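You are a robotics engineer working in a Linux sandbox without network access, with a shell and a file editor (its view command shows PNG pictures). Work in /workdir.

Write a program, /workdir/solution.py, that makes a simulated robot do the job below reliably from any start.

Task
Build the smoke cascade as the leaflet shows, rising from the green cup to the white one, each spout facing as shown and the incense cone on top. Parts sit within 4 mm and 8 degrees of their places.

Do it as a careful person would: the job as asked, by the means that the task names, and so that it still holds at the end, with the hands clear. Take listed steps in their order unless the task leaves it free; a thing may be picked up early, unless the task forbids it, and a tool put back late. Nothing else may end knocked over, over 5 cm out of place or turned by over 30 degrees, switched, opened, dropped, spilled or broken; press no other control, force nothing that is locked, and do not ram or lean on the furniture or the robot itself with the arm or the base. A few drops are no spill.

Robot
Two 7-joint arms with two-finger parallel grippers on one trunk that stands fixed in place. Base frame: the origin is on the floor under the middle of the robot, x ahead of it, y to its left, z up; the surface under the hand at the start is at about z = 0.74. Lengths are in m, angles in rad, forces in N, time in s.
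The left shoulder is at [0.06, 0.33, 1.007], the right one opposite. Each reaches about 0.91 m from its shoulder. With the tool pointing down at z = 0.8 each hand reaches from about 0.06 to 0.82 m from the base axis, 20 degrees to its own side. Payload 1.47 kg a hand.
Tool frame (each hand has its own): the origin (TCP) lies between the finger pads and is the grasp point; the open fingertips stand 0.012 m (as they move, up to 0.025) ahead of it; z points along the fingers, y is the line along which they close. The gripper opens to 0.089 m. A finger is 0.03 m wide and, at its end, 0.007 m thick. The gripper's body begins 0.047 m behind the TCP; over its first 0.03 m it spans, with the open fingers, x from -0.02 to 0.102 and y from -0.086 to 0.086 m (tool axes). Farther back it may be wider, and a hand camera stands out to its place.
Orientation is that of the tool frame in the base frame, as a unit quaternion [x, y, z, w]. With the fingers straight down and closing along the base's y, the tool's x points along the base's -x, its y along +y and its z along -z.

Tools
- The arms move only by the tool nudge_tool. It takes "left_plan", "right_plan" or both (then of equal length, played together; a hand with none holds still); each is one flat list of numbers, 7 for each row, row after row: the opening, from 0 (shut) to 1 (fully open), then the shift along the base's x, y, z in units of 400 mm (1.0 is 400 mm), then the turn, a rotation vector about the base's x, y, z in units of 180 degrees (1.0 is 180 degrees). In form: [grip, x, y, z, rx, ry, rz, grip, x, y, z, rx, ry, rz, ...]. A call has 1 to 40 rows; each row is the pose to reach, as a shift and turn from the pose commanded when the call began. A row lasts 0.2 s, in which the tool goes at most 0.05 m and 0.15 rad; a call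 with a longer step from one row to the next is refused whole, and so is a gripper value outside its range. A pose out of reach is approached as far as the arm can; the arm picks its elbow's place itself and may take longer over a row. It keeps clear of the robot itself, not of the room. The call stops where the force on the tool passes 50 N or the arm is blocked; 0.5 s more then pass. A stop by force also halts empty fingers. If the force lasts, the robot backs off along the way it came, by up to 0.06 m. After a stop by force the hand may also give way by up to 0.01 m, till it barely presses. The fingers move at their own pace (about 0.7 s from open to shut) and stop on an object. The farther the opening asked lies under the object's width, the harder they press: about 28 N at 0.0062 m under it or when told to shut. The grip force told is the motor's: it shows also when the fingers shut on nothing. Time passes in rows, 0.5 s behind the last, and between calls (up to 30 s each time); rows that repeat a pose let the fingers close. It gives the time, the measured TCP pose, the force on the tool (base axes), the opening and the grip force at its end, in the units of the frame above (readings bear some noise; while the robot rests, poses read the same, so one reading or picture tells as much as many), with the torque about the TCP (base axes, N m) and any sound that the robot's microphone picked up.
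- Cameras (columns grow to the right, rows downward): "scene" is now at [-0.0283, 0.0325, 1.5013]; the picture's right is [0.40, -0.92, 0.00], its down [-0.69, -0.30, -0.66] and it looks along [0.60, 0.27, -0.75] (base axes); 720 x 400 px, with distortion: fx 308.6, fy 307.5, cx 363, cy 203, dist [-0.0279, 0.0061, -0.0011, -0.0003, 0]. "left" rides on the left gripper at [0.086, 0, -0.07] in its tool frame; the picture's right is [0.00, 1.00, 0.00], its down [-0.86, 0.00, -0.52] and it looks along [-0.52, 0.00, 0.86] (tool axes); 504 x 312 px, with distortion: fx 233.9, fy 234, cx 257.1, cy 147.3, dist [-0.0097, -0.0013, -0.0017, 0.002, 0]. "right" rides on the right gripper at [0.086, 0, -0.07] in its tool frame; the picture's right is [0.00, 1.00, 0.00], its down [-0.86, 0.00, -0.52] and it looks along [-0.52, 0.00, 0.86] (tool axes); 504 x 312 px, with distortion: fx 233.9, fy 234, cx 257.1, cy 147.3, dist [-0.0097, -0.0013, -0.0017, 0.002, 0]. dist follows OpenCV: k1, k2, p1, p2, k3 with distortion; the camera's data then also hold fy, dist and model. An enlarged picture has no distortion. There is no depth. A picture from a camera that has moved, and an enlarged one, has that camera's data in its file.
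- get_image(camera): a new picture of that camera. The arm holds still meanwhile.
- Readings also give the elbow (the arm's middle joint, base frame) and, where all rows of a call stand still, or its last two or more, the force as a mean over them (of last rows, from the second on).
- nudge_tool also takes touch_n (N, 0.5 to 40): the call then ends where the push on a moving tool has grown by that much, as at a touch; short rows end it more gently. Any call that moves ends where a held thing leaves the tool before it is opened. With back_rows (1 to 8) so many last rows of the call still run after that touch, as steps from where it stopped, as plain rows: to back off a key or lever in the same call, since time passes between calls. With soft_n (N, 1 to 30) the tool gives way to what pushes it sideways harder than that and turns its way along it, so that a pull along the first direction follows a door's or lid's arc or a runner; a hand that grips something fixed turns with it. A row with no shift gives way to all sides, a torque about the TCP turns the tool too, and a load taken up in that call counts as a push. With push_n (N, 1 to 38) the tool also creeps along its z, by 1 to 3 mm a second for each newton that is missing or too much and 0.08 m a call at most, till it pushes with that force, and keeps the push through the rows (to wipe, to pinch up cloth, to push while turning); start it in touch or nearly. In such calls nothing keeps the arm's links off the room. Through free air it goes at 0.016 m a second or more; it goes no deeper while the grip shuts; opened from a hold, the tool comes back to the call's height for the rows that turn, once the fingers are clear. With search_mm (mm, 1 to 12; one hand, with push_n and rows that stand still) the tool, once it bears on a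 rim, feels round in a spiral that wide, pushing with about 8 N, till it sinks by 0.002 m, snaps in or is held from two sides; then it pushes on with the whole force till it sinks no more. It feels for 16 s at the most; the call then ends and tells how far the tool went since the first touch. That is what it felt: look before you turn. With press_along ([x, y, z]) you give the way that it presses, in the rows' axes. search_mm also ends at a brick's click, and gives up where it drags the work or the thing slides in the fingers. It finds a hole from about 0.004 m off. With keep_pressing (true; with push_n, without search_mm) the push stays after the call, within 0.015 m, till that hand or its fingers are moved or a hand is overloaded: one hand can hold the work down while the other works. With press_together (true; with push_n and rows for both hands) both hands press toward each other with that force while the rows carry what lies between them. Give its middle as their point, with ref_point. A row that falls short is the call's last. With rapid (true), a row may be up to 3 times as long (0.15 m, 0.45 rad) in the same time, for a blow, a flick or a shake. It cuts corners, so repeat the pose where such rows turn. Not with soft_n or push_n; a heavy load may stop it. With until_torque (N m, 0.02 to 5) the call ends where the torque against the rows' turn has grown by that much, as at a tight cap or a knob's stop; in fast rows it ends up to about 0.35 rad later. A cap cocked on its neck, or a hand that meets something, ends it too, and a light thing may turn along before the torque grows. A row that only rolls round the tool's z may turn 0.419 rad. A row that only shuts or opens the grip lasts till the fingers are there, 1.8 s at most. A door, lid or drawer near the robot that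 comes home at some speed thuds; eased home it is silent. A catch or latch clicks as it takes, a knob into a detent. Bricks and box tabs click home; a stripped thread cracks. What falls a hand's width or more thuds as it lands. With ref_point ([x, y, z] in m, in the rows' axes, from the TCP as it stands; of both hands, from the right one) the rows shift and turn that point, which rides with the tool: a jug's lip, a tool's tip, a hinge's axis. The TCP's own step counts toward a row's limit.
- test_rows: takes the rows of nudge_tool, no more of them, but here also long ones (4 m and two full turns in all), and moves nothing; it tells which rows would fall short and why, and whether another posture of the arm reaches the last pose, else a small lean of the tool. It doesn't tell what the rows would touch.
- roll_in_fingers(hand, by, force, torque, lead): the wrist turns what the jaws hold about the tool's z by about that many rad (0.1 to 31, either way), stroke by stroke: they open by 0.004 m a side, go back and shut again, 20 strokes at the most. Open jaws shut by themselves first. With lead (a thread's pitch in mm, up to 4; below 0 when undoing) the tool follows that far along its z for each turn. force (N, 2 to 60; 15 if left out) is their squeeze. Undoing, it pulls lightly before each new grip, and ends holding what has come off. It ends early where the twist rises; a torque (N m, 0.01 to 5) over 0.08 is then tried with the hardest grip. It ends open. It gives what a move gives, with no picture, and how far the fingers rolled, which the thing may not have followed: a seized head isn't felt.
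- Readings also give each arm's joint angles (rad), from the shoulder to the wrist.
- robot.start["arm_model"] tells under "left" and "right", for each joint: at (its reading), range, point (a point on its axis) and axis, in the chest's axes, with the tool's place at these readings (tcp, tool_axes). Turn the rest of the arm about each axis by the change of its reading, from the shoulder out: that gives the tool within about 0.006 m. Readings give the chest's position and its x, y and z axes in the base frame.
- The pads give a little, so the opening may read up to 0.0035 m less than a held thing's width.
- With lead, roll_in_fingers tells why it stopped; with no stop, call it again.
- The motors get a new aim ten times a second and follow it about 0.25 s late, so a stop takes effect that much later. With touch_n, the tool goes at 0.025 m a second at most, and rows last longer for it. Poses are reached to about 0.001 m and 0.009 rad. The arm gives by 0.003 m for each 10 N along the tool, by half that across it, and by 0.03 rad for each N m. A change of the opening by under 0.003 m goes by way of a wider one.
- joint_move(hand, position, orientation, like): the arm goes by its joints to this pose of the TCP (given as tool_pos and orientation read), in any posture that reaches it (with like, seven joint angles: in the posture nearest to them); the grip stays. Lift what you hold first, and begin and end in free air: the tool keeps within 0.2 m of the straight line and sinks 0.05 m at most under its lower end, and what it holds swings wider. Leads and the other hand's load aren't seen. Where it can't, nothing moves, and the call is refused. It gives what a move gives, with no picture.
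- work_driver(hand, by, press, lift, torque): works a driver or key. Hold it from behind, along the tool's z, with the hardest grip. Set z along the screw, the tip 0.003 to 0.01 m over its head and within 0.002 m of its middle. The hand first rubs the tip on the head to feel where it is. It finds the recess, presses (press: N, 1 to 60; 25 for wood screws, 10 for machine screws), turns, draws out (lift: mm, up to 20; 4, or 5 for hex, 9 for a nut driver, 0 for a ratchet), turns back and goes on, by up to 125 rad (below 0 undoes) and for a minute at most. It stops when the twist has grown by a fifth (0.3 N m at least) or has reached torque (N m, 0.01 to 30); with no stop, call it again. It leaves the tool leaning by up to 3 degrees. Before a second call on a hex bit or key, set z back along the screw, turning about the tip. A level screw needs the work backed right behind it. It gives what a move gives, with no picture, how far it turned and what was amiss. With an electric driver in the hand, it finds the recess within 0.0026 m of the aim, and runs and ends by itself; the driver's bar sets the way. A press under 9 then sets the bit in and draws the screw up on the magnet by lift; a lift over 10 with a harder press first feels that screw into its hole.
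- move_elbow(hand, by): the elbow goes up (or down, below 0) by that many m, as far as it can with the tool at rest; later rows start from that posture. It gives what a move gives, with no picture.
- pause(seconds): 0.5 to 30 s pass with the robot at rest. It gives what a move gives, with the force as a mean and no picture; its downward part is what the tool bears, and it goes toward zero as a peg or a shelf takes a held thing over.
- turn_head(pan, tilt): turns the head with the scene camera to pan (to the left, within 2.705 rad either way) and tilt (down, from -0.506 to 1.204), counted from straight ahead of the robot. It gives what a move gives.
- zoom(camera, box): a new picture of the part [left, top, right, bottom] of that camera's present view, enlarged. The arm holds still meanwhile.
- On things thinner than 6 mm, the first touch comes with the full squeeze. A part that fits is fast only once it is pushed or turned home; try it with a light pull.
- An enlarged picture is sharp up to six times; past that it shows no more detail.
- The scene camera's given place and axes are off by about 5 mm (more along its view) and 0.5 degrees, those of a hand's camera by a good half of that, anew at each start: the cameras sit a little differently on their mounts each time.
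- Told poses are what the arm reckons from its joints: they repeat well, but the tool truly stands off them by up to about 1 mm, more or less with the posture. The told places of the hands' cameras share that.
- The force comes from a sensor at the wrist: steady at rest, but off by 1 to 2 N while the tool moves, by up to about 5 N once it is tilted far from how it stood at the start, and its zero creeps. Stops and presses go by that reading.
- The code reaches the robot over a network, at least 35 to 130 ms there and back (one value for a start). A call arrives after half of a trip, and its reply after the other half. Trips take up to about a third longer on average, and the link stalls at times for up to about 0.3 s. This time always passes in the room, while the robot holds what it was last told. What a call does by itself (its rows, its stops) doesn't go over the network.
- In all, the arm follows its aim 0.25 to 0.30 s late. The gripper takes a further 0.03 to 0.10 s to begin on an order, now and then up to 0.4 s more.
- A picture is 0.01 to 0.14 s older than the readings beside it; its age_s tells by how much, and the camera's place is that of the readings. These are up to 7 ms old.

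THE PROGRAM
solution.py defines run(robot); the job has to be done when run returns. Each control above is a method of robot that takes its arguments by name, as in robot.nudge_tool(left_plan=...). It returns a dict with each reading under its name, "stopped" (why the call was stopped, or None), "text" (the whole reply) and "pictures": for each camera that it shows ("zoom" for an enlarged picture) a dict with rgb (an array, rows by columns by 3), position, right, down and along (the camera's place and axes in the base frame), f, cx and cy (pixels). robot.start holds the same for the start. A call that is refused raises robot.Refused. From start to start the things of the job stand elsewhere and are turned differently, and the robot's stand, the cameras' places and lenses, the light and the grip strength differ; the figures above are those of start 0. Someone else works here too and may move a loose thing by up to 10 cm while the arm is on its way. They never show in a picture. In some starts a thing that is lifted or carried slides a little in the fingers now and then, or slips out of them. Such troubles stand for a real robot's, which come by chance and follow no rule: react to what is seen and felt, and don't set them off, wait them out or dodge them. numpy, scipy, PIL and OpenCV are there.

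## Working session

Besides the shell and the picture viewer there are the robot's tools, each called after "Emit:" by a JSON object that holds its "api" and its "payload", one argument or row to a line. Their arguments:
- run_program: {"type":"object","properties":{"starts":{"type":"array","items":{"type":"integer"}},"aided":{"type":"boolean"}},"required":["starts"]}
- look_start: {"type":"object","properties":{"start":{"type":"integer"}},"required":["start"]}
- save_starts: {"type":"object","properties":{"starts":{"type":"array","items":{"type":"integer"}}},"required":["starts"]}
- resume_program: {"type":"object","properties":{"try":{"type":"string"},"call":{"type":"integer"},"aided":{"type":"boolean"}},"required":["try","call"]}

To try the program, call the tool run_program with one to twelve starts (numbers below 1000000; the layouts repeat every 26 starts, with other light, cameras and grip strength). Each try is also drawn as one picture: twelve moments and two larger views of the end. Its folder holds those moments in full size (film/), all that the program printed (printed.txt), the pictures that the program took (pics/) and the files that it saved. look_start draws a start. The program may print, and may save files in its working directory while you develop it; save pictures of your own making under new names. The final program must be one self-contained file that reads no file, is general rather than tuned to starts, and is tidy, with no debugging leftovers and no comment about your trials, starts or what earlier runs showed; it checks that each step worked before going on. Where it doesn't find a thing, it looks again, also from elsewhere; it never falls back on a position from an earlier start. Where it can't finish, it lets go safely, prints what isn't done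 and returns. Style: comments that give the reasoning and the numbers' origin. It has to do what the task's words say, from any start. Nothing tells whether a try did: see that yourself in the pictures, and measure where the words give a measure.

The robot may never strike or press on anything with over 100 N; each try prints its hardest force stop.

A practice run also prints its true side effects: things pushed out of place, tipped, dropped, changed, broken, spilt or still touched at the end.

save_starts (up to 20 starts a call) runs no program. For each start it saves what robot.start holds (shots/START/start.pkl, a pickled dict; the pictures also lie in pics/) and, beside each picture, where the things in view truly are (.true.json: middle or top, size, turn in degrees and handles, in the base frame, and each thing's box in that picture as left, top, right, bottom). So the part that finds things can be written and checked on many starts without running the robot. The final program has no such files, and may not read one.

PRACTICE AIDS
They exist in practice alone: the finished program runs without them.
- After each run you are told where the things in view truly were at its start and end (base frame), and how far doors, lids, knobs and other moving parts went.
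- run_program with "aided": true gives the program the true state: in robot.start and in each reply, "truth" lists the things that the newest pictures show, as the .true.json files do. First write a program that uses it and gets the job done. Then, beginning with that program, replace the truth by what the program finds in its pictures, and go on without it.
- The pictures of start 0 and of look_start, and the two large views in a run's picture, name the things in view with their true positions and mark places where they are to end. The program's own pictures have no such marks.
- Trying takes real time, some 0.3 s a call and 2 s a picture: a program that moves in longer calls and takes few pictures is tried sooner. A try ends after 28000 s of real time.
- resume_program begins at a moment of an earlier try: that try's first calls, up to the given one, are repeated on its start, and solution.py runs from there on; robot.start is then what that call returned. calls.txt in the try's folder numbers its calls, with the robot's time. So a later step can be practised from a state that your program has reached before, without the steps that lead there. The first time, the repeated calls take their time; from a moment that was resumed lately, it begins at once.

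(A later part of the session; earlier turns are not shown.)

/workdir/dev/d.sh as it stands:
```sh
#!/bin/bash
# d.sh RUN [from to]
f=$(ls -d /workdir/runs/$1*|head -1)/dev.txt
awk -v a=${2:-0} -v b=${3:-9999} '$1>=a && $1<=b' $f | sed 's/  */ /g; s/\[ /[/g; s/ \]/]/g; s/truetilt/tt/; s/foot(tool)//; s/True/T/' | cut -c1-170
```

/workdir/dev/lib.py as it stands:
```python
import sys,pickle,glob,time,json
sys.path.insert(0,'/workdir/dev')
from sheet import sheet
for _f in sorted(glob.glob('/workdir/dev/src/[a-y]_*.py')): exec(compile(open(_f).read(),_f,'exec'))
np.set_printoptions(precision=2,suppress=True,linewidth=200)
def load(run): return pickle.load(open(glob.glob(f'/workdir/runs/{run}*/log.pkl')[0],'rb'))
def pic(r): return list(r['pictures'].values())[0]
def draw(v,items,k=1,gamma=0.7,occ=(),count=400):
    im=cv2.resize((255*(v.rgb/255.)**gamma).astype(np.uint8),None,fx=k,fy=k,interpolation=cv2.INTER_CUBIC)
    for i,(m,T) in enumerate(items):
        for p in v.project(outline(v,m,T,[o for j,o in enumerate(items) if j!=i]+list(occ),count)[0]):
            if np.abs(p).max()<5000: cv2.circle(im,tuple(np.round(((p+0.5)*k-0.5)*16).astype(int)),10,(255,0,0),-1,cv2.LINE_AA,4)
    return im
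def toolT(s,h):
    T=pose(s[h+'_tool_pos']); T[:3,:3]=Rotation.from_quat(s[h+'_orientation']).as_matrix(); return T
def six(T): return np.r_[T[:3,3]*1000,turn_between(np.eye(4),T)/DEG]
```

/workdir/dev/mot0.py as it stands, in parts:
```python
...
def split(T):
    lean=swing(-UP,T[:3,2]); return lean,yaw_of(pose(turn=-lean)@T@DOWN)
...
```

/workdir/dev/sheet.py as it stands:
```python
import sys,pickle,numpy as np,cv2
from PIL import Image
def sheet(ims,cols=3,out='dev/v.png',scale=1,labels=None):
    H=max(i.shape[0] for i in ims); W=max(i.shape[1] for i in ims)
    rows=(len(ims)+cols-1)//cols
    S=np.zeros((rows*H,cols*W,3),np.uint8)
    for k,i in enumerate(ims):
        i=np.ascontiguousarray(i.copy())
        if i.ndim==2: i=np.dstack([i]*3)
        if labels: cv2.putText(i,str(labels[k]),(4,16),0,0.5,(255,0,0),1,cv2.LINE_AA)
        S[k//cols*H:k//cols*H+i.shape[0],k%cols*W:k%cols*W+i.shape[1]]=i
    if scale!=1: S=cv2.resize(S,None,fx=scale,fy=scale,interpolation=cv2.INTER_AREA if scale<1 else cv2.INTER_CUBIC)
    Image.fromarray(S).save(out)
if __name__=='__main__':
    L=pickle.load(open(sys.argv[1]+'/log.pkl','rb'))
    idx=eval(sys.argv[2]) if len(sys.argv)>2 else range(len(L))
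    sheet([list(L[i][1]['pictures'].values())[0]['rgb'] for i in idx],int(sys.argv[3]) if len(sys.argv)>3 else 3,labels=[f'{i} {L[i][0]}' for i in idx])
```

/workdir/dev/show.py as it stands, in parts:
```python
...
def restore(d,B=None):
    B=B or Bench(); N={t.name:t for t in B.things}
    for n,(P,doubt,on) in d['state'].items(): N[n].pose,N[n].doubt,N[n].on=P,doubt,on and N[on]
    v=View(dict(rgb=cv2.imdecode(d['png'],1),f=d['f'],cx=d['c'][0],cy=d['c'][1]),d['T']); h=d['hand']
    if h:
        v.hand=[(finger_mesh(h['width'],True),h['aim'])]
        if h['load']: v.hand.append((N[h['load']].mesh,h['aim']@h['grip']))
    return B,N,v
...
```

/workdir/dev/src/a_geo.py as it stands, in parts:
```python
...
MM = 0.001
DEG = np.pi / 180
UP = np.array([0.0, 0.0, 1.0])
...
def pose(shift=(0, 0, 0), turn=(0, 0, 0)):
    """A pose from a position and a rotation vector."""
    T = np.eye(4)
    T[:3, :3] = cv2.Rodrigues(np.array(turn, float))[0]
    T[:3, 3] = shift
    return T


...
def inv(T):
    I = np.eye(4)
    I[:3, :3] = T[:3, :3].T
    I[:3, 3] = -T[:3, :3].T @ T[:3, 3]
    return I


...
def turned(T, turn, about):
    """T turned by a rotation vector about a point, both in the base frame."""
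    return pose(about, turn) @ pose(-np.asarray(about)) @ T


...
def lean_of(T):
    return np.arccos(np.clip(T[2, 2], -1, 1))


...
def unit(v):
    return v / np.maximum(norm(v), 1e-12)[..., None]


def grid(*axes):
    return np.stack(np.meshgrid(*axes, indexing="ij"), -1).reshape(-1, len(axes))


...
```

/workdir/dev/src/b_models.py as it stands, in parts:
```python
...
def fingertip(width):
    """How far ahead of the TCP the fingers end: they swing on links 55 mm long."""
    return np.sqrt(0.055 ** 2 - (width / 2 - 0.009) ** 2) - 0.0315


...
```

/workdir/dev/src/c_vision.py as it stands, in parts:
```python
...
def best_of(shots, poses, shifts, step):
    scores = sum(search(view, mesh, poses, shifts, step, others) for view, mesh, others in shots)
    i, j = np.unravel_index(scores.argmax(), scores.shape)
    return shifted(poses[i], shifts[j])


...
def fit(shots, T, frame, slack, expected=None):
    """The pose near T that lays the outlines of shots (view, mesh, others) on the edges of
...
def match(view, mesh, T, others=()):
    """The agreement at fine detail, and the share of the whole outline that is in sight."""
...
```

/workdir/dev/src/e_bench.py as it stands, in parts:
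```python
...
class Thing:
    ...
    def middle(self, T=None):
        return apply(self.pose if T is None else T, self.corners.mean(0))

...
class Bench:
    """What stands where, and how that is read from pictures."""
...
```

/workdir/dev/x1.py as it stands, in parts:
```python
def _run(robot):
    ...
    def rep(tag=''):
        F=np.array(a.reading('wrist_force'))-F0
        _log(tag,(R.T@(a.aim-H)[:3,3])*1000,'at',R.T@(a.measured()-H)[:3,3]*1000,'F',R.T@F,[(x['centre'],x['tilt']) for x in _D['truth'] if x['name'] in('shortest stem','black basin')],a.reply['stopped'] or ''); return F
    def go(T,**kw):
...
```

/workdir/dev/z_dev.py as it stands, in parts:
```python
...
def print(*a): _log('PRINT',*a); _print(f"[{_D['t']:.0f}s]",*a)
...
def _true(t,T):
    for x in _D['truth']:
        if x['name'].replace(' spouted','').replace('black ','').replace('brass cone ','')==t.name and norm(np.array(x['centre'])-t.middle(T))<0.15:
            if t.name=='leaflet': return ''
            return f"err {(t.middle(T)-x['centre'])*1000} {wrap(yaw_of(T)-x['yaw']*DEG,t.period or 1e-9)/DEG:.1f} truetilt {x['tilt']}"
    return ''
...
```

```bash
cd /workdir; cut -c8-170 runs/019_start27/dev.txt | sed 's/  */ /g; s/0\.//g2' | head -0; cut -c8-170 runs/019_start27/dev.txt | sed 's/  */ /g'
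```

```text
#3 [-0.1 0. -4. ] at [-0.1 0. -4. ] F [ 0.1 -0. -0. ] [([0.533, 0.076, 0.753], 0), ([0.49, 0.095, 0.797], 1)] 
#4 [ 0. -0. 1.] at [-0.1 0.1 1.5] F [-0. -0.1 -0.1] [([0.533, 0.076, 0.753], 0), ([0.49, 0.095, 0.792], 1)] 
#5 [ 0. -0. 2.] at [-0.1 0.1 2.3] F [ 0.3 -0.1 -0.1] [([0.533, 0.076, 0.753], 0), ([0.49, 0.095, 0.791], 1)] 
#6 [ 0. -0. 3.] at [0.1 0.1 3.5] F [ 0.2 -0.2 -0.2] [([0.533, 0.076, 0.753], 0), ([0.49, 0.095, 0.79], 1)] 
#7 [ 0.1 -0. 4. ] at [-0. -0.1 4.3] F [-0. -0.1 -0.4] [([0.533, 0.076, 0.753], 0), ([0.49, 0.095, 0.789], 1)] 
#8 [ 0.1 -0. 5. ] at [-0.2 -0.3 4.5] F [-0.5 0.1 -2.2] [([0.533, 0.076, 0.753], 0), ([0.49, 0.096, 0.789], 1)] 
#9 [ 0.1 -0. 6. ] at [-0.4 -0.5 4.8] F [-1.3 0.4 -4. ] [([0.533, 0.076, 0.753], 0), ([0.49, 0.096, 0.788], 1)] 
#10 [ 0.1 -0. 7. ] at [-0.6 -0.3 5. ] F [-1.3 0.3 -3.8] [([0.533, 0.076, 0.753], 0), ([0.49, 0.096, 0.788], 1)] 
#11 [ 0.1 -0. 8. ] at [-0.2 0.3 8.3] F [-0.6 -1.1 -0.1] [([0.533, 0.076, 0.753], 0), ([0.49, 0.096, 0.785], 2)] 
#12 [ 0.1 -0. 10. ] at [ 0. 0.1 10.3] F [-0.5 -0.5 -0.1] [([0.533, 0.076, 0.753], 0), ([0.49, 0.096, 0.783], 2)] 
#13 [ 0.2 -0. 12. ] at [-0. -0.1 13. ] F [-0.2 -0.5 0.1] [([0.533, 0.076, 0.753], 0), ([0.49, 0.096, 0.78], 2)] 
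#14 [ 0.2 -0. 15. ] at [-0.1 0.1 15.1] F [-0.5 -0.4 -0.4] [([0.533, 0.076, 0.753], 0), ([0.49, 0.096, 0.778], 2)] 
#15 [ 0.2 -0. 18. ] at [-0.4 0.1 18.2] F [-0.3 -0.2 -0.4] [([0.533, 0.076, 0.753], 0), ([0.49, 0.096, 0.775], 2)] 
#16 [ 0.3 -0. 20. ] at [ 0.4 -0.5 20.2] F [-2.1 -0.3 -0.9] [([0.533, 0.076, 0.753], 0), ([0.49, 0.096, 0.773], 2)] 
#17 [ 0.3 -0. 22. ] at [ 0.5 -0.6 20.2] F [-2.3 1.4 -4.5] [([0.533, 0.076, 0.753], 0), ([0.49, 0.095, 0.773], 2)] 
#18 [ 0.9 0. -4. ] at [ 1.7 0.3 -4. ] F [-0. -0.2 0.3] [([0.533, 0.075, 0.753], 0), ([0.489, 0.094, 0.797], 2)] 
#19 [ 1. -0. 1.] at [1.5 0.2 2. ] F [-0.2 -0.2 -0.2] [([0.533, 0.075, 0.753], 0), ([0.489, 0.094, 0.792], 2)] 
#20 [ 1. -0. 2.] at [1.6 0.2 2.6] F [-0. -0.2 -0.2] [([0.533, 0.075, 0.753], 0), ([0.489, 0.094, 0.791], 2)] 
#21 [ 1. -0. 3.] at [1.5 0.2 3.7] F [ 0.1 -0.2 0.1] [([0.533, 0.075, 0.753], 0), ([0.489, 0.094, 0.79], 2)] 
#22 [ 1.1 -0. 4. ] at [1.5 0. 4.7] F [-0.3 -0.4 -0.2] [([0.533, 0.075, 0.753], 0), ([0.489, 0.094, 0.789], 2)] 
#23 [ 1.1 -0. 5. ] at [ 1.4 -0.1 4.9] F [-0.6 -0.2 -2. ] [([0.533, 0.075, 0.753], 0), ([0.49, 0.094, 0.789], 2)] 
#24 [ 1.1 -0. 6. ] at [ 1.2 -0.1 5.1] F [-0.8 -0.1 -2.5] [([0.533, 0.075, 0.753], 0), ([0.49, 0.095, 0.788], 2)] 
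#25 [ 1.1 -0. 7. ] at [0.9 0.4 7.8] F [-0.6 0.1 0.2] [([0.533, 0.075, 0.753], 0), ([0.489, 0.095, 0.786], 2)] 
#26 [ 1.1 -0. 8. ] at [1. 0.1 8.2] F [-0.6 -0.1 -0.1] [([0.533, 0.075, 0.753], 0), ([0.49, 0.095, 0.785], 2)] 
#27 [ 1.1 -0. 10. ] at [ 1. 0.3 10.4] F [-0.3 -0.2 0.1] [([0.533, 0.075, 0.753], 0), ([0.489, 0.095, 0.783], 2)] 
#28 [ 1.2 -0. 12. ] at [ 1.1 0.2 13. ] F [-0.3 -0.1 -0.1] [([0.533, 0.075, 0.753], 0), ([0.49, 0.095, 0.78], 2)] 
#29 [ 1.2 -0. 15. ] at [ 0.8 0.3 14.8] F [-0.1 -0.2 0. ] [([0.533, 0.075, 0.753], 0), ([0.489, 0.095, 0.778], 2)] 
#30 [ 1.2 -0. 18. ] at [ 0.9 0.3 17.9] F [-0.5 0. -0.1] [([0.533, 0.075, 0.753], 0), ([0.489, 0.095, 0.775], 2)] 
#31 [ 1.3 -0. 20. ] at [ 1.4 -0.1 19.7] F [-1.9 -0.2 -1. ] [([0.533, 0.075, 0.753], 0), ([0.49, 0.095, 0.774], 2)] 
#32 [ 1.3 -0. 22. ] at [ 1.5 -0.1 20.2] F [-1.6 1.2 -4. ] [([0.533, 0.075, 0.753], 0), ([0.49, 0.095, 0.773], 2)] 
#32 admit
#33 [-0.6 0. -4. ] at [-0.8 0.1 -3.8] F [-0. -0.2 -0. ] [([0.532, 0.075, 0.753], 0), ([0.49, 0.096, 0.797], 1)] 
#34 [-0.5 -0. 1. ] at [-0.6 -0.3 1.3] F [ 0.2 -0.1 -0. ] [([0.532, 0.075, 0.753], 0), ([0.49, 0.096, 0.792], 1)] 
#35 [-0.5 -0. 2.5] at [-0.6 -0.1 2.6] F [ 0.1 0.1 -0.3] [([0.532, 0.075, 0.753], 0), ([0.49, 0.096, 0.791], 1)] 
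#36 [-0.4 -0. 4. ] at [-0.5 -0.3 4.5] F [ 0.5 -0.1 -0.5] [([0.532, 0.075, 0.753], 0), ([0.49, 0.096, 0.789], 1)] 
#37 [-0.3 -0. 5.5] at [-0.4 -0.5 4.7] F [ 0.3 -0. -2.4] [([0.532, 0.075, 0.753], 0), ([0.49, 0.096, 0.789], 1)] 
#38 [-0.3 -0. 7. ] at [-0.3 -0.5 4.8] F [-0.1 0.9 -4.6] [([0.532, 0.075, 0.753], 0), ([0.49, 0.096, 0.788], 1)] 
#39 [-0.3 0.2 7. ] at [0.2 0.7 7. ] F [ 0.7 -0.2 -0.5] [([0.532, 0.075, 0.753], 0), ([0.489, 0.095, 0.786], 1)] 
#40 [-0. 0.1 8.5] at [0.4 0.4 8.3] F [ 0.2 -0.4 -0.2] [([0.532, 0.075, 0.753], 0), ([0.489, 0.095, 0.785], 1)] 
#41 [ 0. 0. 10.] at [ 0.4 0.2 10.6] F [ 0.2 -0.2 -0.2] [([0.532, 0.075, 0.753], 0), ([0.489, 0.095, 0.783], 1)] 
#42 [ 0. 0. 11.5] at [ 0.4 0.4 11.5] F [-0.1 -0.3 -0.1] [([0.532, 0.075, 0.753], 0), ([0.489, 0.095, 0.782], 1)] 
#43 [ 0.1 0. 13. ] at [ 0.3 0.3 13.8] F [ 0. 0.1 -0.2] [([0.532, 0.075, 0.753], 0), ([0.489, 0.095, 0.779], 1)] 
#44 [ 0.1 0. 14.5] at [ 0.4 0.1 14.7] F [ 0.1 -0. -0.1] [([0.532, 0.075, 0.753], 0), ([0.489, 0.095, 0.778], 1)] 
#45 [ 0.1 0. 16. ] at [ 0.3 0.2 15.8] F [ 0.2 -0.1 -0.3] [([0.532, 0.075, 0.753], 0), ([0.489, 0.095, 0.777], 1)] 
#46 [ 0.1 0. 17.5] at [ 0.4 -0. 18.1] F [ 0.3 -0.2 -0.2] [([0.532, 0.075, 0.753], 0), ([0.489, 0.095, 0.775], 1)] 
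#47 [ 0.1 0. 19. ] at [ 0.6 0.1 19.1] F [-0. -0.2 -0. ] [([0.532, 0.075, 0.753], 0), ([0.489, 0.095, 0.774], 1)] 
#48 [ 0.2 0. 20.5] at [ 0.7 0.1 20.3] F [-0. 0.4 -2.2] [([0.532, 0.075, 0.753], 0), ([0.49, 0.095, 0.773], 1)] 
#49 [ 0.2 0. 22. ] at [ 0.7 0.1 20.4] F [-0.7 1.1 -4.6] [([0.532, 0.075, 0.753], 0), ([0.49, 0.095, 0.773], 1)] 
#50 [ 0. 0.3 22. ] at [ 0.6 0.2 20.4] F [ 0.6 1. -4.4] [([0.532, 0.075, 0.753], 0), ([0.49, 0.095, 0.773], 1)] 
#50 real 62
```

```bash
cd /workdir/dev; cat > q.py <<'E'
from show import *
def est(v,part,aim,G,slack,pivot):
    fingers=v.hand[:1]; T=expected=aim@G; frame=aim@pose((0,0,fingertip(part.width)-pivot*MM)); sh=[(v,part.mesh,fingers)]
    for reach,turn,step in((0.012,0.25,1.5*MM),(0.002,0.03,0.6*MM)):
        steps=np.arange(-reach,reach+step/2,step)
        poses=[turned(T,frame[:3,1]*a,frame[:3,3]) for a in np.linspace(-turn,turn,2*int(turn*part.height/step/2+1)+1)]
        T=best_of(sh,poses,grid([-step,0,step],[0],steps)@frame[:3,:3].T,step)
    fits=[fit(sh,s,frame,slack,expected) for s in(expected,T)]; sc=[match(v,part.mesh,F,fingers)[0] for F in fits]
    k=int(sc[1]>sc[0]+0.02); return inv(aim)@fits[k],sc[k]
B=Bench(); out={}
opts={'x.03':(0.03,2,2),'x.1':(0.1,2,2),'x.1z.3':(0.1,0.3,1),'x.3z.3':(0.3,0.3,1)}
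for f in sorted(glob.glob('/workdir/runs/01[58]*/log.pkl')):
    V=pickle.load(open(f,'rb'))['vis']; Gs={}
    for i,d in enumerate(V):
        if d['kind']=='track' and not d['hand']['load']: Gs={}
        if d['kind']!='grip': continue
        B,N,v=restore(d,B); p=N[d['name']]; aim=d['hand']['aim']
        tr=[x for x in d['truth'] if x['name'].replace(' spouted','').replace('brass cone ','')==p.name]
        nxt=V[i+1] if i+1<len(V) and V[i+1]['t']==d['t'] and V[i+1]['kind']=='track' else None
        ts=nxt and [x for x in d['truth'] if x['name'].replace(' spouted','').replace('brass cone ','').replace('black ','')==nxt['name']]
        if not tr or not ts or tr[0]['tilt']>14: continue
        e0=(N[nxt['name']].middle(nxt['out'])-ts[0]['centre'])*[1,1,0]; first=not Gs
        for k,(sx,sz,st) in opts.items():
            Gs[k],sc=est(v,p,aim,Gs.get(k,d['hand']['grip']),np.array([sx*MM,0.1*MM,sz*MM,0.1*DEG,st*DEG,(p.period>0)*0.5*DEG]),7)
            e=p.middle(aim@Gs[k])-tr[0]['centre']-e0; hx=unit(aim[:3,0]*[1,1,0])
            out.setdefault((p.name.split()[-1] if 'shortest' not in p.name else 'shortest',first,k),[]).append([e@hx*1000,e@np.cross(UP,hx)*1000,e[2]*1000,lean_of(aim@Gs[k])/DEG-tr[0]['tilt'],sc])
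for k in sorted(out): a=np.array(out[k]); print(k,len(a),'mean',a.mean(0),'sd',a.std(0),'max',abs(a).max(0)[:4])
E
python3 q.py
```

```text
('collar', True, 'x.03') 4 mean [0.05 0.01 0.8  0.28 0.73] sd [0.52 0.52 0.52 0.11 0.04] max [0.77 0.74 1.33 0.41]
('collar', True, 'x.1') 4 mean [0.06 0.01 0.79 0.28 0.73] sd [0.56 0.51 0.47 0.1  0.04] max [0.8  0.74 1.28 0.39]
('collar', True, 'x.1z.3') 4 mean [0.06 0.01 0.78 0.26 0.73] sd [0.55 0.51 0.43 0.11 0.04] max [0.73 0.74 1.22 0.37]
('collar', True, 'x.3z.3') 4 mean [0.07 0.   0.76 0.25 0.73] sd [0.62 0.51 0.28 0.1  0.04] max [0.69 0.73 1.08 0.35]
('cone', True, 'x.03') 7 mean [-0.48  0.37  0.46  0.44  0.8 ] sd [0.41 0.24 0.63 0.54 0.02] max [1.09 0.8  1.19 1.31]
('cone', True, 'x.1') 7 mean [-0.45  0.37  0.48  0.4   0.8 ] sd [0.42 0.24 0.63 0.54 0.02] max [1.02 0.8  1.15 1.24]
('cone', True, 'x.1z.3') 7 mean [-0.54  0.37  0.38  0.46  0.8 ] sd [0.38 0.25 0.59 0.48 0.02] max [1.1  0.81 0.99 1.34]
('cone', True, 'x.3z.3') 7 mean [-0.74  0.37  0.19  0.53  0.81] sd [0.35 0.26 0.55 0.42 0.02] max [1.29 0.81 1.02 1.35]
('cup', False, 'x.03') 1 mean [-0.14  1.02  1.47  0.77  0.71] sd [0. 0. 0. 0. 0.] max [0.14 1.02 1.47 0.77]
('cup', False, 'x.1') 1 mean [0.01 1.03 1.63 0.64 0.71] sd [0. 0. 0. 0. 0.] max [0.01 1.03 1.63 0.64]
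('cup', False, 'x.1z.3') 1 mean [-0.1   1.02  1.5   0.76  0.71] sd [0. 0. 0. 0. 0.] max [0.1  1.02 1.5  0.76]
('cup', False, 'x.3z.3') 1 mean [0.01 1.02 1.6  0.71 0.7 ] sd [0. 0. 0. 0. 0.] max [0.01 1.02 1.6  0.71]
('cup', True, 'x.03') 19 mean [0.15 0.05 0.75 0.64 0.73] sd [0.87 0.52 0.69 0.7  0.05] max [2.1  1.17 2.09 2.54]
('cup', True, 'x.1') 19 mean [0.19 0.05 0.8  0.61 0.73] sd [0.87 0.52 0.7  0.7  0.05] max [1.99 1.16 2.12 2.57]
('cup', True, 'x.1z.3') 19 mean [0.12 0.05 0.74 0.57 0.72] sd [0.85 0.51 0.55 0.54 0.05] max [2.03 1.17 2.   1.41]
('cup', True, 'x.3z.3') 19 mean [0.09 0.05 0.73 0.49 0.73] sd [0.78 0.51 0.57 0.48 0.05] max [1.68 1.16 1.9  1.25]
('shortest', False, 'x.03') 36 mean [-0.45  0.38 -0.3   0.7   0.78] sd [1.98 0.44 4.17 3.79 0.04] max [ 7.35  1.35 11.95 10.99]
('shortest', False, 'x.1') 36 mean [-0.39  0.38 -0.78  1.45  0.78] sd [2.2  0.44 4.49 5.43 0.04] max [ 7.23  1.35 11.96 22.36]
('shortest', False, 'x.1z.3') 36 mean [-0.58  0.32 -0.06 -0.68  0.75] sd [1.54 0.48 2.13 1.73 0.09] max [ 6.66  1.35 11.24  8.4 ]
('shortest', False, 'x.3z.3') 36 mean [-2.54  0.28 -1.95 -1.26  0.79] sd [1.41 0.49 2.73 2.   0.06] max [ 5.04  1.36 14.9   9.25]
('shortest', True, 'x.03') 9 mean [-0.29 -0.07  1.34 -0.14  0.8 ] sd [0.7  0.29 0.59 0.64 0.05] max [1.23 0.64 2.62 0.92]
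('shortest', True, 'x.1') 9 mean [-0.32 -0.07  1.31 -0.13  0.8 ] sd [0.69 0.3  0.58 0.65 0.05] max [1.26 0.64 2.58 0.93]
('shortest', True, 'x.1z.3') 9 mean [-0.38 -0.06  1.22 -0.15  0.8 ] sd [0.68 0.32 0.54 0.65 0.05] max [1.25 0.64 2.38 0.92]
('shortest', True, 'x.3z.3') 9 mean [-0.76 -0.08  0.78  0.03  0.8 ] sd [0.62 0.29 0.4  0.6  0.04] max [1.52 0.64 1.53 1.  ]
('stem', False, 'x.03') 2 mean [-0.6   0.67  0.4  -0.79  0.79] sd [0.16 0.73 0.28 0.06 0.02] max [0.76 1.4  0.68 0.85]
('stem', False, 'x.1') 2 mean [-0.62  0.67  0.38 -0.8   0.79] sd [0.16 0.73 0.29 0.07 0.02] max [0.78 1.4  0.67 0.87]
('stem', False, 'x.1z.3') 2 mean [-0.75  0.67  0.2  -0.84  0.79] sd [0.27 0.73 0.45 0.09 0.02] max [1.02 1.39 0.65 0.93]
('stem', False, 'x.3z.3') 2 mean [-1.29  0.73 -0.35 -1.18  0.8 ] sd [0.64 0.65 0.8  0.38 0.02] max [1.93 1.38 1.16 1.56]
('stem', True, 'x.03') 15 mean [ 0.04 -0.03  0.63  0.37  0.79] sd [0.79 0.72 0.61 0.4  0.03] max [1.79 1.9  1.63 1.  ]
('stem', True, 'x.1') 15 mean [ 0.03 -0.03  0.62  0.37  0.79] sd [0.79 0.72 0.61 0.4  0.03] max [1.78 1.9  1.62 1.  ]
('stem', True, 'x.1z.3') 15 mean [ 0.07 -0.03  1.01  0.45  0.78] sd [0.89 0.72 1.77 0.4  0.05] max [1.8  1.9  7.22 1.  ]
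('stem', True, 'x.3z.3') 15 mean [-0.1  -0.02  0.82  0.54  0.78] sd [0.82 0.72 1.8  0.44 0.05] max [1.68 1.9  7.18 1.15]
```

```bash
cd /workdir/dev; python3 slides.py 018_start32; ./d.sh 018_start32 238 300; python3 - <<'E'
from lib import *
L=load('018_start32')
for i,(n,kw,r) in enumerate(L['calls']):
    if 243<r.get('time',0)<252: print(i+1,r['time'],r['left_tool_pos'],r['left_width'],r['left_gripper_force'],[x for x in r['truth'] if 'white' in x['name']],[l for l in r['text'].split('\n') if 'sound' in l or 'thud' in l])
E
```

```text
018_start32
 241.0 #174 v56 track white cup T m0.53 sh1.00 d[0.6 -2.7] [-0. 0. -0.5] err [-0.2 0. 0.1] -0.9 tt 0
 244.4 #176 lower 25.0 left 0.1 F[-0.5, -0.1, -0.2] side[0.7 0.4]
 249.4 #179 STOP stopped in row 3 (left hand): the held thing left the tool; the commanded pose is now the measured one
 249.4 #179 MOVEFAIL [550.3 288.3 850.8 134.2 120. -0.] [550.5 289. 850.4 133.7 120. 0.7] [0.099, 0.223, -0.014, 2.126, 0.002, 0.784, 1.548] (np.float64(0.223151156416482
 249.4 #179 PRINT Trying again: the left arm: stopped in row 3 (left hand): the held thing left the tool; the commanded pose is now the measured one.
 251.2 #181 v57 find white cup T 0.8s err [8.8 8.4 0.2] 5.0 tt 180
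 253.7 #183 v58 track white cup False m0.50 sh1.00 d[-8. 1.4] [-0. 0. -2.5] err [0.8 10.1 0.2] 2.5 tt 180
 257.8 #185 v59 track white cup False m0.49 sh1.00 d[-0.1 -11.7] [0. 0. -6.1] err [8.6 -2.7 0.2] -1.1 tt 180
 259.8 #187 v60 find white cup T 0.3s err [18. -2.6 0.2] -14.3 tt 180
 261.8 #189 v61 track white cup False m0.49 sh1.00 d[-8.1 1.4] [0. -0. 7.3] err [9.9 -1.9 0.1] -7.0 tt 180
 265.9 #191 v62 track white cup False m0.51 sh1.00 d[-16.6 13.] [-0. 0. 16.4] err [1.7 8.9 0.2] 2.1 tt 180
 270.1 #198 v62 find white cup T 2.3s err [-25.1 -12. 0.1] -2.3 tt 180
 275.4 #200 v63 track white cup T m0.48 sh1.00 d[31.3 10.9] [0. 0. -1.6] err [6.2 -1. 0.1] -3.9 tt 180
 275.4 #200 PLAN white cup left tilt0 post[127.1 0.1] stop None 0.0s
 278.6 #203 v64 track white cup False m0.21 sh1.00 d[3.9 -2.2] [0. -0. 1.4] err [10.1 -3.3 0.1] -2.5 tt 180
 280.1 #205 v65 track white cup T m0.43 sh1.00 d[3.7 2.7] [0. -0. 2.5] err [9.9 1.5 0.1] -1.5 tt 180
 280.1 #205 PLAN white cup left tilt0 post[130.7 0.1] stop None 0.0s
 281.9 #207 v66 track white cup T m0.31 sh1.00 d[3.5 0.6] [0. 0. 1.5] err [13.5 2. 0.1] 0.1 tt 180
 285.5 #209 lower 25.0 left 0.3 F[-0.4, 0.1, -0.2] side[0.5 -0.]
 287.8 #211 PRINT Trying again: the fingers shut to 40.5 mm on the white cup.
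 289.2 #212 PLAN white cup left tilt0 post[134.1 0.] stop None 0.0s
 290.1 #214 v67 track white cup False m0.28 sh1.00 d[0.6 -2.] [0. 0. -2.] err [14. 0.2 0.2] -2.0 tt 180
 292.0 #216 v68 track white cup T m0.47 sh1.00 d[-4. 0.1] [0. -0. 0.3] err [9.4 2. 0.1] 0.3 tt 180
 292.0 #216 PLAN white cup left tilt0 post[130.1 0.] stop None 0.0s
 293.7 #218 v69 track white cup False m0.28 sh1.00 d[3.5 0.5] [-0. 0. 1.7] err [13. 2.4 0.2] 2.0 tt 180
 295.8 #220 v70 track white cup T m0.45 sh1.00 d[-0.1 0.] [0. 0. 0.4] err [9.3 2. 0.1] 0.7 tt 180
 295.8 #220 PLAN white cup left tilt0 post[129.9 0.] stop None 0.0s
 297.7 #222 v71 track white cup False m0.26 sh1.00 d[3.5 0.6] [-0. 0. 1.4] err [12.9 2.5 0.1] 2.1 tt 180
 299.5 #224 v72 track white cup T m0.47 sh1.00 d[-0. -0.8] [0. 0. -1.8] err [9.2 1.4 0.1] -1.1 tt 180
 299.5 #224 PLAN white cup left tilt0 post[130. 0.1] stop None 0.0s
176 244.4 [0.5507, 0.2882, 0.78] 0.0552 0.0 [{'name': 'white spouted cup', 'centre': [0.552, 0.283, 0.756], 'size': [0.058, 0.046, 0.032], 'yaw': -73.0, 'tilt': 0, 'foot_top_z': [0.74, 0.772]}] []
177 245.6 [0.5507, 0.2883, 0.7802] 0.0453 13.9 [{'name': 'white spouted cup', 'centre': [0.553, 0.283, 0.756], 'size': [0.058, 0.046, 0.032], 'yaw': -74.0, 'tilt': 0, 'foot_top_z': [0.74, 0.772]}] []
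178 247.0 [0.5503, 0.2878, 0.8001] 0.0453 13.5 [{'name': 'white spouted cup', 'centre': [0.553, 0.283, 0.776], 'size': [0.058, 0.046, 0.032], 'yaw': -74.0, 'tilt': 0, 'foot_top_z': [0.76, 0.792]}] []
179 249.4 [0.5504, 0.2882, 0.8494] 0.0391 0.1 [{'name': 'white spouted cup', 'centre': [0.45, 0.302, 0.756], 'size': [0.058, 0.046, 0.032], 'yaw': -163.0, 'tilt': 180, 'foot_top_z': [0.74, 0.772]}] []
180 251.2 [0.5525, 0.3175, 0.9585] 0.0391 0.1 [{'name': 'white spouted cup', 'centre': [0.45, 0.302, 0.756], 'size': [0.058, 0.046, 0.032], 'yaw': -163.0, 'tilt': 180, 'foot_top_z': [0.74, 0.772]}] []
```

```bash
cd /workdir; ls; ls dev dev/src; wc -l dev/src/*; cat dev/mk.sh; cat dev/ed.py; ls runs | tail -20
```

```text
__pycache__
dev
pics
runs
shots
solution.py
start0
dev:
all0.png
all1.png
all2.png
base.py
basin_fit.pkl
d.sh
ed.py
fit_basin.py
fit_fing.py
fit_parts.py
fit_parts2.py
fitlib.py
geo.py
lib.py
mk.sh
mot0.py
q.py
sheet.py
show.py
slides.py
src
t1.py
t2.py
t3.py
v.png
v2.png
x1.py
z_data.py
z_dev.py

dev/src:
a_geo.py
b_models.py
c_vision.py
d_arm.py
e_bench.py
f_job.py
  185 dev/src/a_geo.py
   99 dev/src/b_models.py
  177 dev/src/c_vision.py
  172 dev/src/d_arm.py
  272 dev/src/e_bench.py
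  439 dev/src/f_job.py
 1344 total
#!/bin/bash
cd /workdir/dev
if [ "$1" = final ]; then cat src/[a-y]_*.py > ../solution.py; else cat src/[a-y]_*.py z_dev.py $1 > ../solution.py; fi
python3 -m py_compile ../solution.py && wc -l ../solution.py
def sub(f,a,b):
    f='/workdir/dev/'+f; s=open(f).read(); assert s.count(a)==1,(f,a,s.count(a)); open(f,'w').write(s.replace(a,b))
def between(f,a,b,new):
    f='/workdir/dev/'+f; s=open(f).read(); i=s.index(a); j=s.index(b,i) if b else len(s); open(f,'w').write(s[:i]+new+s[j:])
012_start35
012_start39
012_start42
012_start45
012_start47
012_start49
012_start50
013_start26
014_start26
015_start26
015_start27
016_start27
017_start27
018_start27
018_start28
018_start29
018_start30
018_start31
018_start32
019_start27
```

```bash
cd /workdir/dev; cat src/a_geo.py src/b_models.py
```

```text
import copy
import itertools

import cv2
import numpy as np
from scipy.spatial.transform import Rotation

MM = 0.001
DEG = np.pi / 180
UP = np.array([0.0, 0.0, 1.0])


# ---------------------------------------------------------------- poses (4 x 4)

def pose(shift=(0, 0, 0), turn=(0, 0, 0)):
    """A pose from a position and a rotation vector."""
    T = np.eye(4)
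    T[:3, :3] = cv2.Rodrigues(np.array(turn, float))[0]
    T[:3, 3] = shift
    return T


def upright(x, y, z, yaw=0.0):
    return pose((x, y, z), (0, 0, yaw))


def inv(T):
    I = np.eye(4)
    I[:3, :3] = T[:3, :3].T
    I[:3, 3] = -T[:3, :3].T @ T[:3, 3]
    return I


def apply(T, points):
    return np.asarray(points) @ T[:3, :3].T + T[:3, 3]


def shifted(T, by):
    T = T.copy()
    T[:3, 3] += by
    return T


def turned(T, turn, about):
    """T turned by a rotation vector about a point, both in the base frame."""
    return pose(about, turn) @ pose(-np.asarray(about)) @ T


def turn_between(A, B):
    """The rotation vector, in base axes, that takes A's orientation to B's."""
    return Rotation.from_matrix(B[:3, :3] @ A[:3, :3].T).as_rotvec()


def swing(a, b):
    """The shortest rotation vector that takes direction a to direction b."""
    axis = np.cross(a, b)
    return unit(axis) * np.arctan2(norm(axis), np.dot(a, b))


def yaw_of(T):
    return np.arctan2(T[1, 0] - T[0, 1], T[0, 0] + T[1, 1])


def lean_of(T):
    return np.arccos(np.clip(T[2, 2], -1, 1))


def wrap(angle, period=2 * np.pi):
    return (angle + period / 2) % period - period / 2


def norm(v):
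    return np.linalg.norm(v, axis=-1)


def unit(v):
    return v / np.maximum(norm(v), 1e-12)[..., None]


def grid(*axes):
    return np.stack(np.meshgrid(*axes, indexing="ij"), -1).reshape(-1, len(axes))


# ---------------------------------------------------------------- meshes

class Mesh:
    """Skins stretched over stacks of rings (given in mm), and lines drawn on them."""

    def __init__(self, stacks, lines=(), sharp=60):
        vertices, faces, count = [], [], 0
        for stack in stacks:
            stack = np.array(stack, float)
            index = count + np.arange(stack[..., 0].size).reshape(stack.shape[:2])
            a, b = index[:-1], np.roll(index, -1, 1)[:-1]
            d, c = index[1:], np.roll(index, -1, 1)[1:]
            faces += [np.stack(t, -1).reshape(-1, 3) for t in ((a, b, c), (a, c, d))]
            vertices.append(stack.reshape(-1, 3))
            count += index.size
        lines = np.array(lines, float).reshape(-1, 3)
        self.V = np.vstack(vertices + [lines]) * MM
        self.F = np.vstack(faces)
        self.lines = count + np.arange(len(lines)).reshape(-1, 2)
        corners = self.V[self.F]
        cross = np.cross(corners[:, 1] - corners[:, 0], corners[:, 2] - corners[:, 0])
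        self.area = norm(cross) / 2
        self.normal = cross / np.maximum(2 * self.area, 1e-30)[:, None]
        self.centre = corners.mean(1)
        # After sorting, the two faces that share an edge follow each other.
        ends = np.sort(self.F[:, [0, 1, 1, 2, 2, 0]].reshape(-1, 2), 1)
        order = np.lexsort(ends.T)
        pair = np.flatnonzero((ends[order[1:]] == ends[order[:-1]]).all(1))
        self.edges = ends[order[pair]]
        self.sides = np.stack([order[pair] // 3, order[pair + 1] // 3], 1)
        self.crease = self.normal[self.sides].prod(1).sum(1) < np.cos(sharp * DEG)

    def moved(self, T):
        mesh = copy.copy(self)
        mesh.V, mesh.centre, mesh.normal = apply(T, self.V), apply(T, self.centre), self.normal @ T[:3, :3].T
        return mesh

    def hides(self, eye, points):
        """Which of the points this mesh covers as seen from eye (all in its own frame)."""
        front = ((eye - self.centre) * self.normal).sum(1) > 0
        a, b, c = (self.V[self.F[front, k]] - eye for k in range(3))
        rays = points - eye
        hit = np.ones((len(rays), len(a)), bool)
        for p, q in ((a, b), (b, c), (c, a)):
            hit &= rays @ np.cross(p, q).T <= 0
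        ray, face = np.nonzero(hit)
        normal = self.normal[front][face]
        share = (normal * a[face]).sum(1) / ((normal * rays[ray]).sum(1) - 1e-15)
        hidden = np.zeros(len(rays), bool)
        hidden[ray[(share > 0) & ((1 - share) * norm(rays[ray]) > 0.4 * MM)]] = True
        return hidden

    def cloud(self, spacing):
        """Points about spacing apart on the skin, the downward faces left out."""
        faces = self.V[self.F[self.normal[:, 2] > -0.5]]
        cuts = np.ceil(norm(faces - np.roll(faces, 1, 1)).max(1) / spacing).astype(int)
        points = []
        for n in np.unique(cuts):
            shares = np.array([(i, j, n - i - j) for i in range(n + 1) for j in range(n + 1 - i)])
            points.append((shares / n @ faces[cuts == n]).reshape(-1, 3))
        points = np.vstack(points)
        return points[np.unique(np.round(points / spacing), axis=0, return_index=True)[1]]


def circle(radius, z, n=32, x=0.0, y=0.0, lobes=0.0):
    """A ring; lobes is the depth of the eight scallops of a cup's rim, as a share of radius."""
    a = np.arange(n) * 2 * np.pi / n
    r = max(radius, 0.01) * (1 - lobes * (1 - np.cos(8 * a)) / 2)
    return np.stack([x + r * np.cos(a), y + r * np.sin(a), np.full(n, float(z))], 1)


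def square(half, z, n=32, x=0.0, y=0.0):
    ring = circle(1, 0, n)
    return ring / np.abs(ring).max(1, keepdims=True) * half + [x, y, z]


def oblong(a, b, z, cut=0.01, steps=2):
    """A ring of half sides a and b whose corners are cut, or with more steps rounded."""
    t = (np.arange(4)[:, None] + np.linspace(0, 1, steps)).ravel() * np.pi / 2
    sx, sy = np.repeat([1, -1, -1, 1], steps), np.repeat([1, 1, -1, -1], steps)
    return np.stack([sx * (a - cut) + cut * np.cos(t), sy * (b - cut) + cut * np.sin(t),
                     np.full(len(t), float(z))], 1)


def capped(rings):
    def shrunk(ring):
        return ring.mean(0) + (ring - ring.mean(0)) * 1e-3
    rings = [np.array(ring, float) for ring in rings]
    return [shrunk(rings[0])] + rings + [shrunk(rings[-1])]


def block(x0, x1, y0, y1, z0, z1):
    return capped([[(x0, y0, z), (x1, y0, z), (x1, y1, z), (x0, y1, z)] for z in (z0, z1)])


def lathe(profile, n=32):
    return [circle(r, z, n) for r, z in profile]


def loop(points):
    return [(p, q) for p, q in zip(points, np.roll(points, -1, 0))]



# ---------------------------------------------------------------- the kit
# Sizes in mm, measured by fitting these shapes to enlarged pictures of the kit.

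TABLE = 0.74                    # height of the work surface, from the robot's description
STEM_FOOT = 8.0                 # a stem's foot above the table, in the holder as in the basin
SOCKET_TOP = 28.0               # the mouths of the basin's sockets
CUP_DEPTH = 11.0                # how far a stem enters a cup's foot
CUP_RIM = 32.3
COLLAR_SEAT = 18.0              # where the collar's foot rests in the white cup
COLLAR_TOP, POCKET_FLOOR = 27.3, 21.3
SLOTS = (-69, -23, 23, 69)      # the holes along the holder

# The leaflet's steps, lowest tier first: stem and its length, its socket in the basin's
# frame, cup and its radius, and the way its spout faces there (each toward the cup below).
TIERS = (("shortest", 50, (44, -18), "green", 29.0, -90 * DEG),
         ("short", 74, (0, -18), "yellow", 27.2, 0.0),
         ("long", 98, (0, 26), "blue", 25.4, -90 * DEG),
         ("longest", 122, (-44, 26), "white", 23.6, 0.0))


def basin_mesh():
    dish = lathe([(0, 0), (80, 0), (84, 8), (87, 18.5), (86.4, 19.9), (85, 20.5), (83.6, 19.9),
                  (83, 18.5), (78, 8), (72, 4), (0, 4)], 48)
    sockets = [[circle(16, 4, 32, x, y), circle(14.15, SOCKET_TOP, 32, x, y),
                square(8, SOCKET_TOP, 32, x, y), square(6.2, SOCKET_TOP - 2, 32, x, y),
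                square(6.2, STEM_FOOT, 32, x, y)] for _, _, (x, y), *_ in TIERS]
    return Mesh([dish] + sockets, sharp=40)


def holder_mesh():
    mouths = [line for x in SLOTS for line in loop(oblong(8, 8, 24.01)[::2] + [x, 0, 0])]
    return Mesh([block(-95, 95, -25, 25, 0, 24)], mouths)


def leaflet_mesh():
    """A 420 x 300 board that leans back by 30 degrees, with the frames of its pictures."""
    def on_board(y, up, out=0.0):
        return np.array([up * 0.5 - out * 0.866, y, up * 0.866 + out * 0.5 + 3])
    board = capped([[on_board(y, up, out) for y, up in ((-210, 0), (-210, 300), (210, 300), (210, 0))]
                    for out in (-4, 0)])
    frames = [(on_board(-200, up, 0.1), on_board(200, up, 0.1)) for up in (95, 182.5, 271)]
    return Mesh([board], frames)


def stem_mesh(length):
    """12 mm square, all edges bevelled by 1.2 mm."""
    return Mesh([capped([oblong(4.8, 4.8, 0), oblong(6, 6, 1.2, 1.2), oblong(6, 6, length - 1.2, 1.2),
                         oblong(4.8, 4.8, length)])])


def cup_mesh(R):
    """A scalloped bowl on a foot with a square hole; its open spout points along x."""
    n = 48
    foot = [circle(0, CUP_DEPTH, n), square(6.2, CUP_DEPTH, n), square(6.2, 2, n), square(8, 0, n),
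            circle(13.1, 0, n), circle(13.1, 12, n)]
    wall = [(R - 3.5, 19.3, 0.4), (R - 0.3, 24, 0.83), (R, CUP_RIM - 1.1, 1),
            (R - 0.33, CUP_RIM - 0.33, 1), (R - 1.1, CUP_RIM, 1), (R - 1.9, CUP_RIM, 1),
            (R - 2.67, CUP_RIM - 0.33, 1), (R - 3, CUP_RIM - 1.1, 1), (R - 4, 25, 0.6),
            (R - 8, 20, 0), (0, 16, 0)]

    def gutter(x, half, low, high):
        return [(x, half, low), (x, half, high), (x, half - 2.5, high), (x, half - 2.5, low + 1.9),
                (x, 2.5 - half, low + 1.9), (x, 2.5 - half, high), (x, -half, high), (x, -half, low)]
    return Mesh([foot + [circle(r, z, n, lobes=0.07 * share) for r, z, share in wall],
                 capped([gutter(R - 3, 6.5, 21.5, 31.35), gutter(R + 11, 5.05, 21.25, 25.2)])])


def collar_mesh():
    return Mesh([lathe([(0, 0), (11.2, 0), (11.2, 2.4), (9.85, 4.2), (9.85, 12.2), (12.05, 15.1),
                        (12.05, COLLAR_TOP), (9.4, COLLAR_TOP), (8.25, COLLAR_TOP - 1.3),
                        (8.25, POCKET_FLOOR), (2.95, POCKET_FLOOR), (2.95, 1)])], sharp=45)


def cone_mesh():
    return Mesh([lathe([(0, 0), (7.53, 0), (7.53, 17.2), (5.5, 27.5), (1.2, 36.6), (0, 36.6)])])


def fingertip(width):
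    """How far ahead of the TCP the fingers end: they swing on links 55 mm long."""
    return np.sqrt(0.055 ** 2 - (width / 2 - 0.009) ** 2) - 0.0315


def finger_mesh(width, linkage=False):
    """Both fingers in the tool frame: pad, plate, the bar that backs it and, where it only
    matters what they hide, a block for the linkage."""
    y, tip = width / 2 / MM, fingertip(width) / MM

    def plate(half, z0, z1, y0, y1, corner):
        ring = oblong(half, (z1 - z0) / 2, 0, corner, 5)
        return capped([np.stack([ring[:, 0], np.full(len(ring), side), (z0 + z1) / 2 - ring[:, 1]], 1)
                       for side in (y0, y1)])
    finger = [plate(15.3, tip - 38, tip - 1, y + 0.08, y + 2, 5),
              plate(15.35, tip - 40, tip, y + 2, y + 6.9, 3.5),
              plate(7.4, tip - 50, tip - 8.2, y + 6.9, y + 13.8, 5.5)]
    if linkage:
        finger.append(block(-15, 15, y + 3, y + 45, -80, tip - 34))
    return Mesh(finger + [np.array(stack) * [-1, -1, 1] for stack in finger])
```

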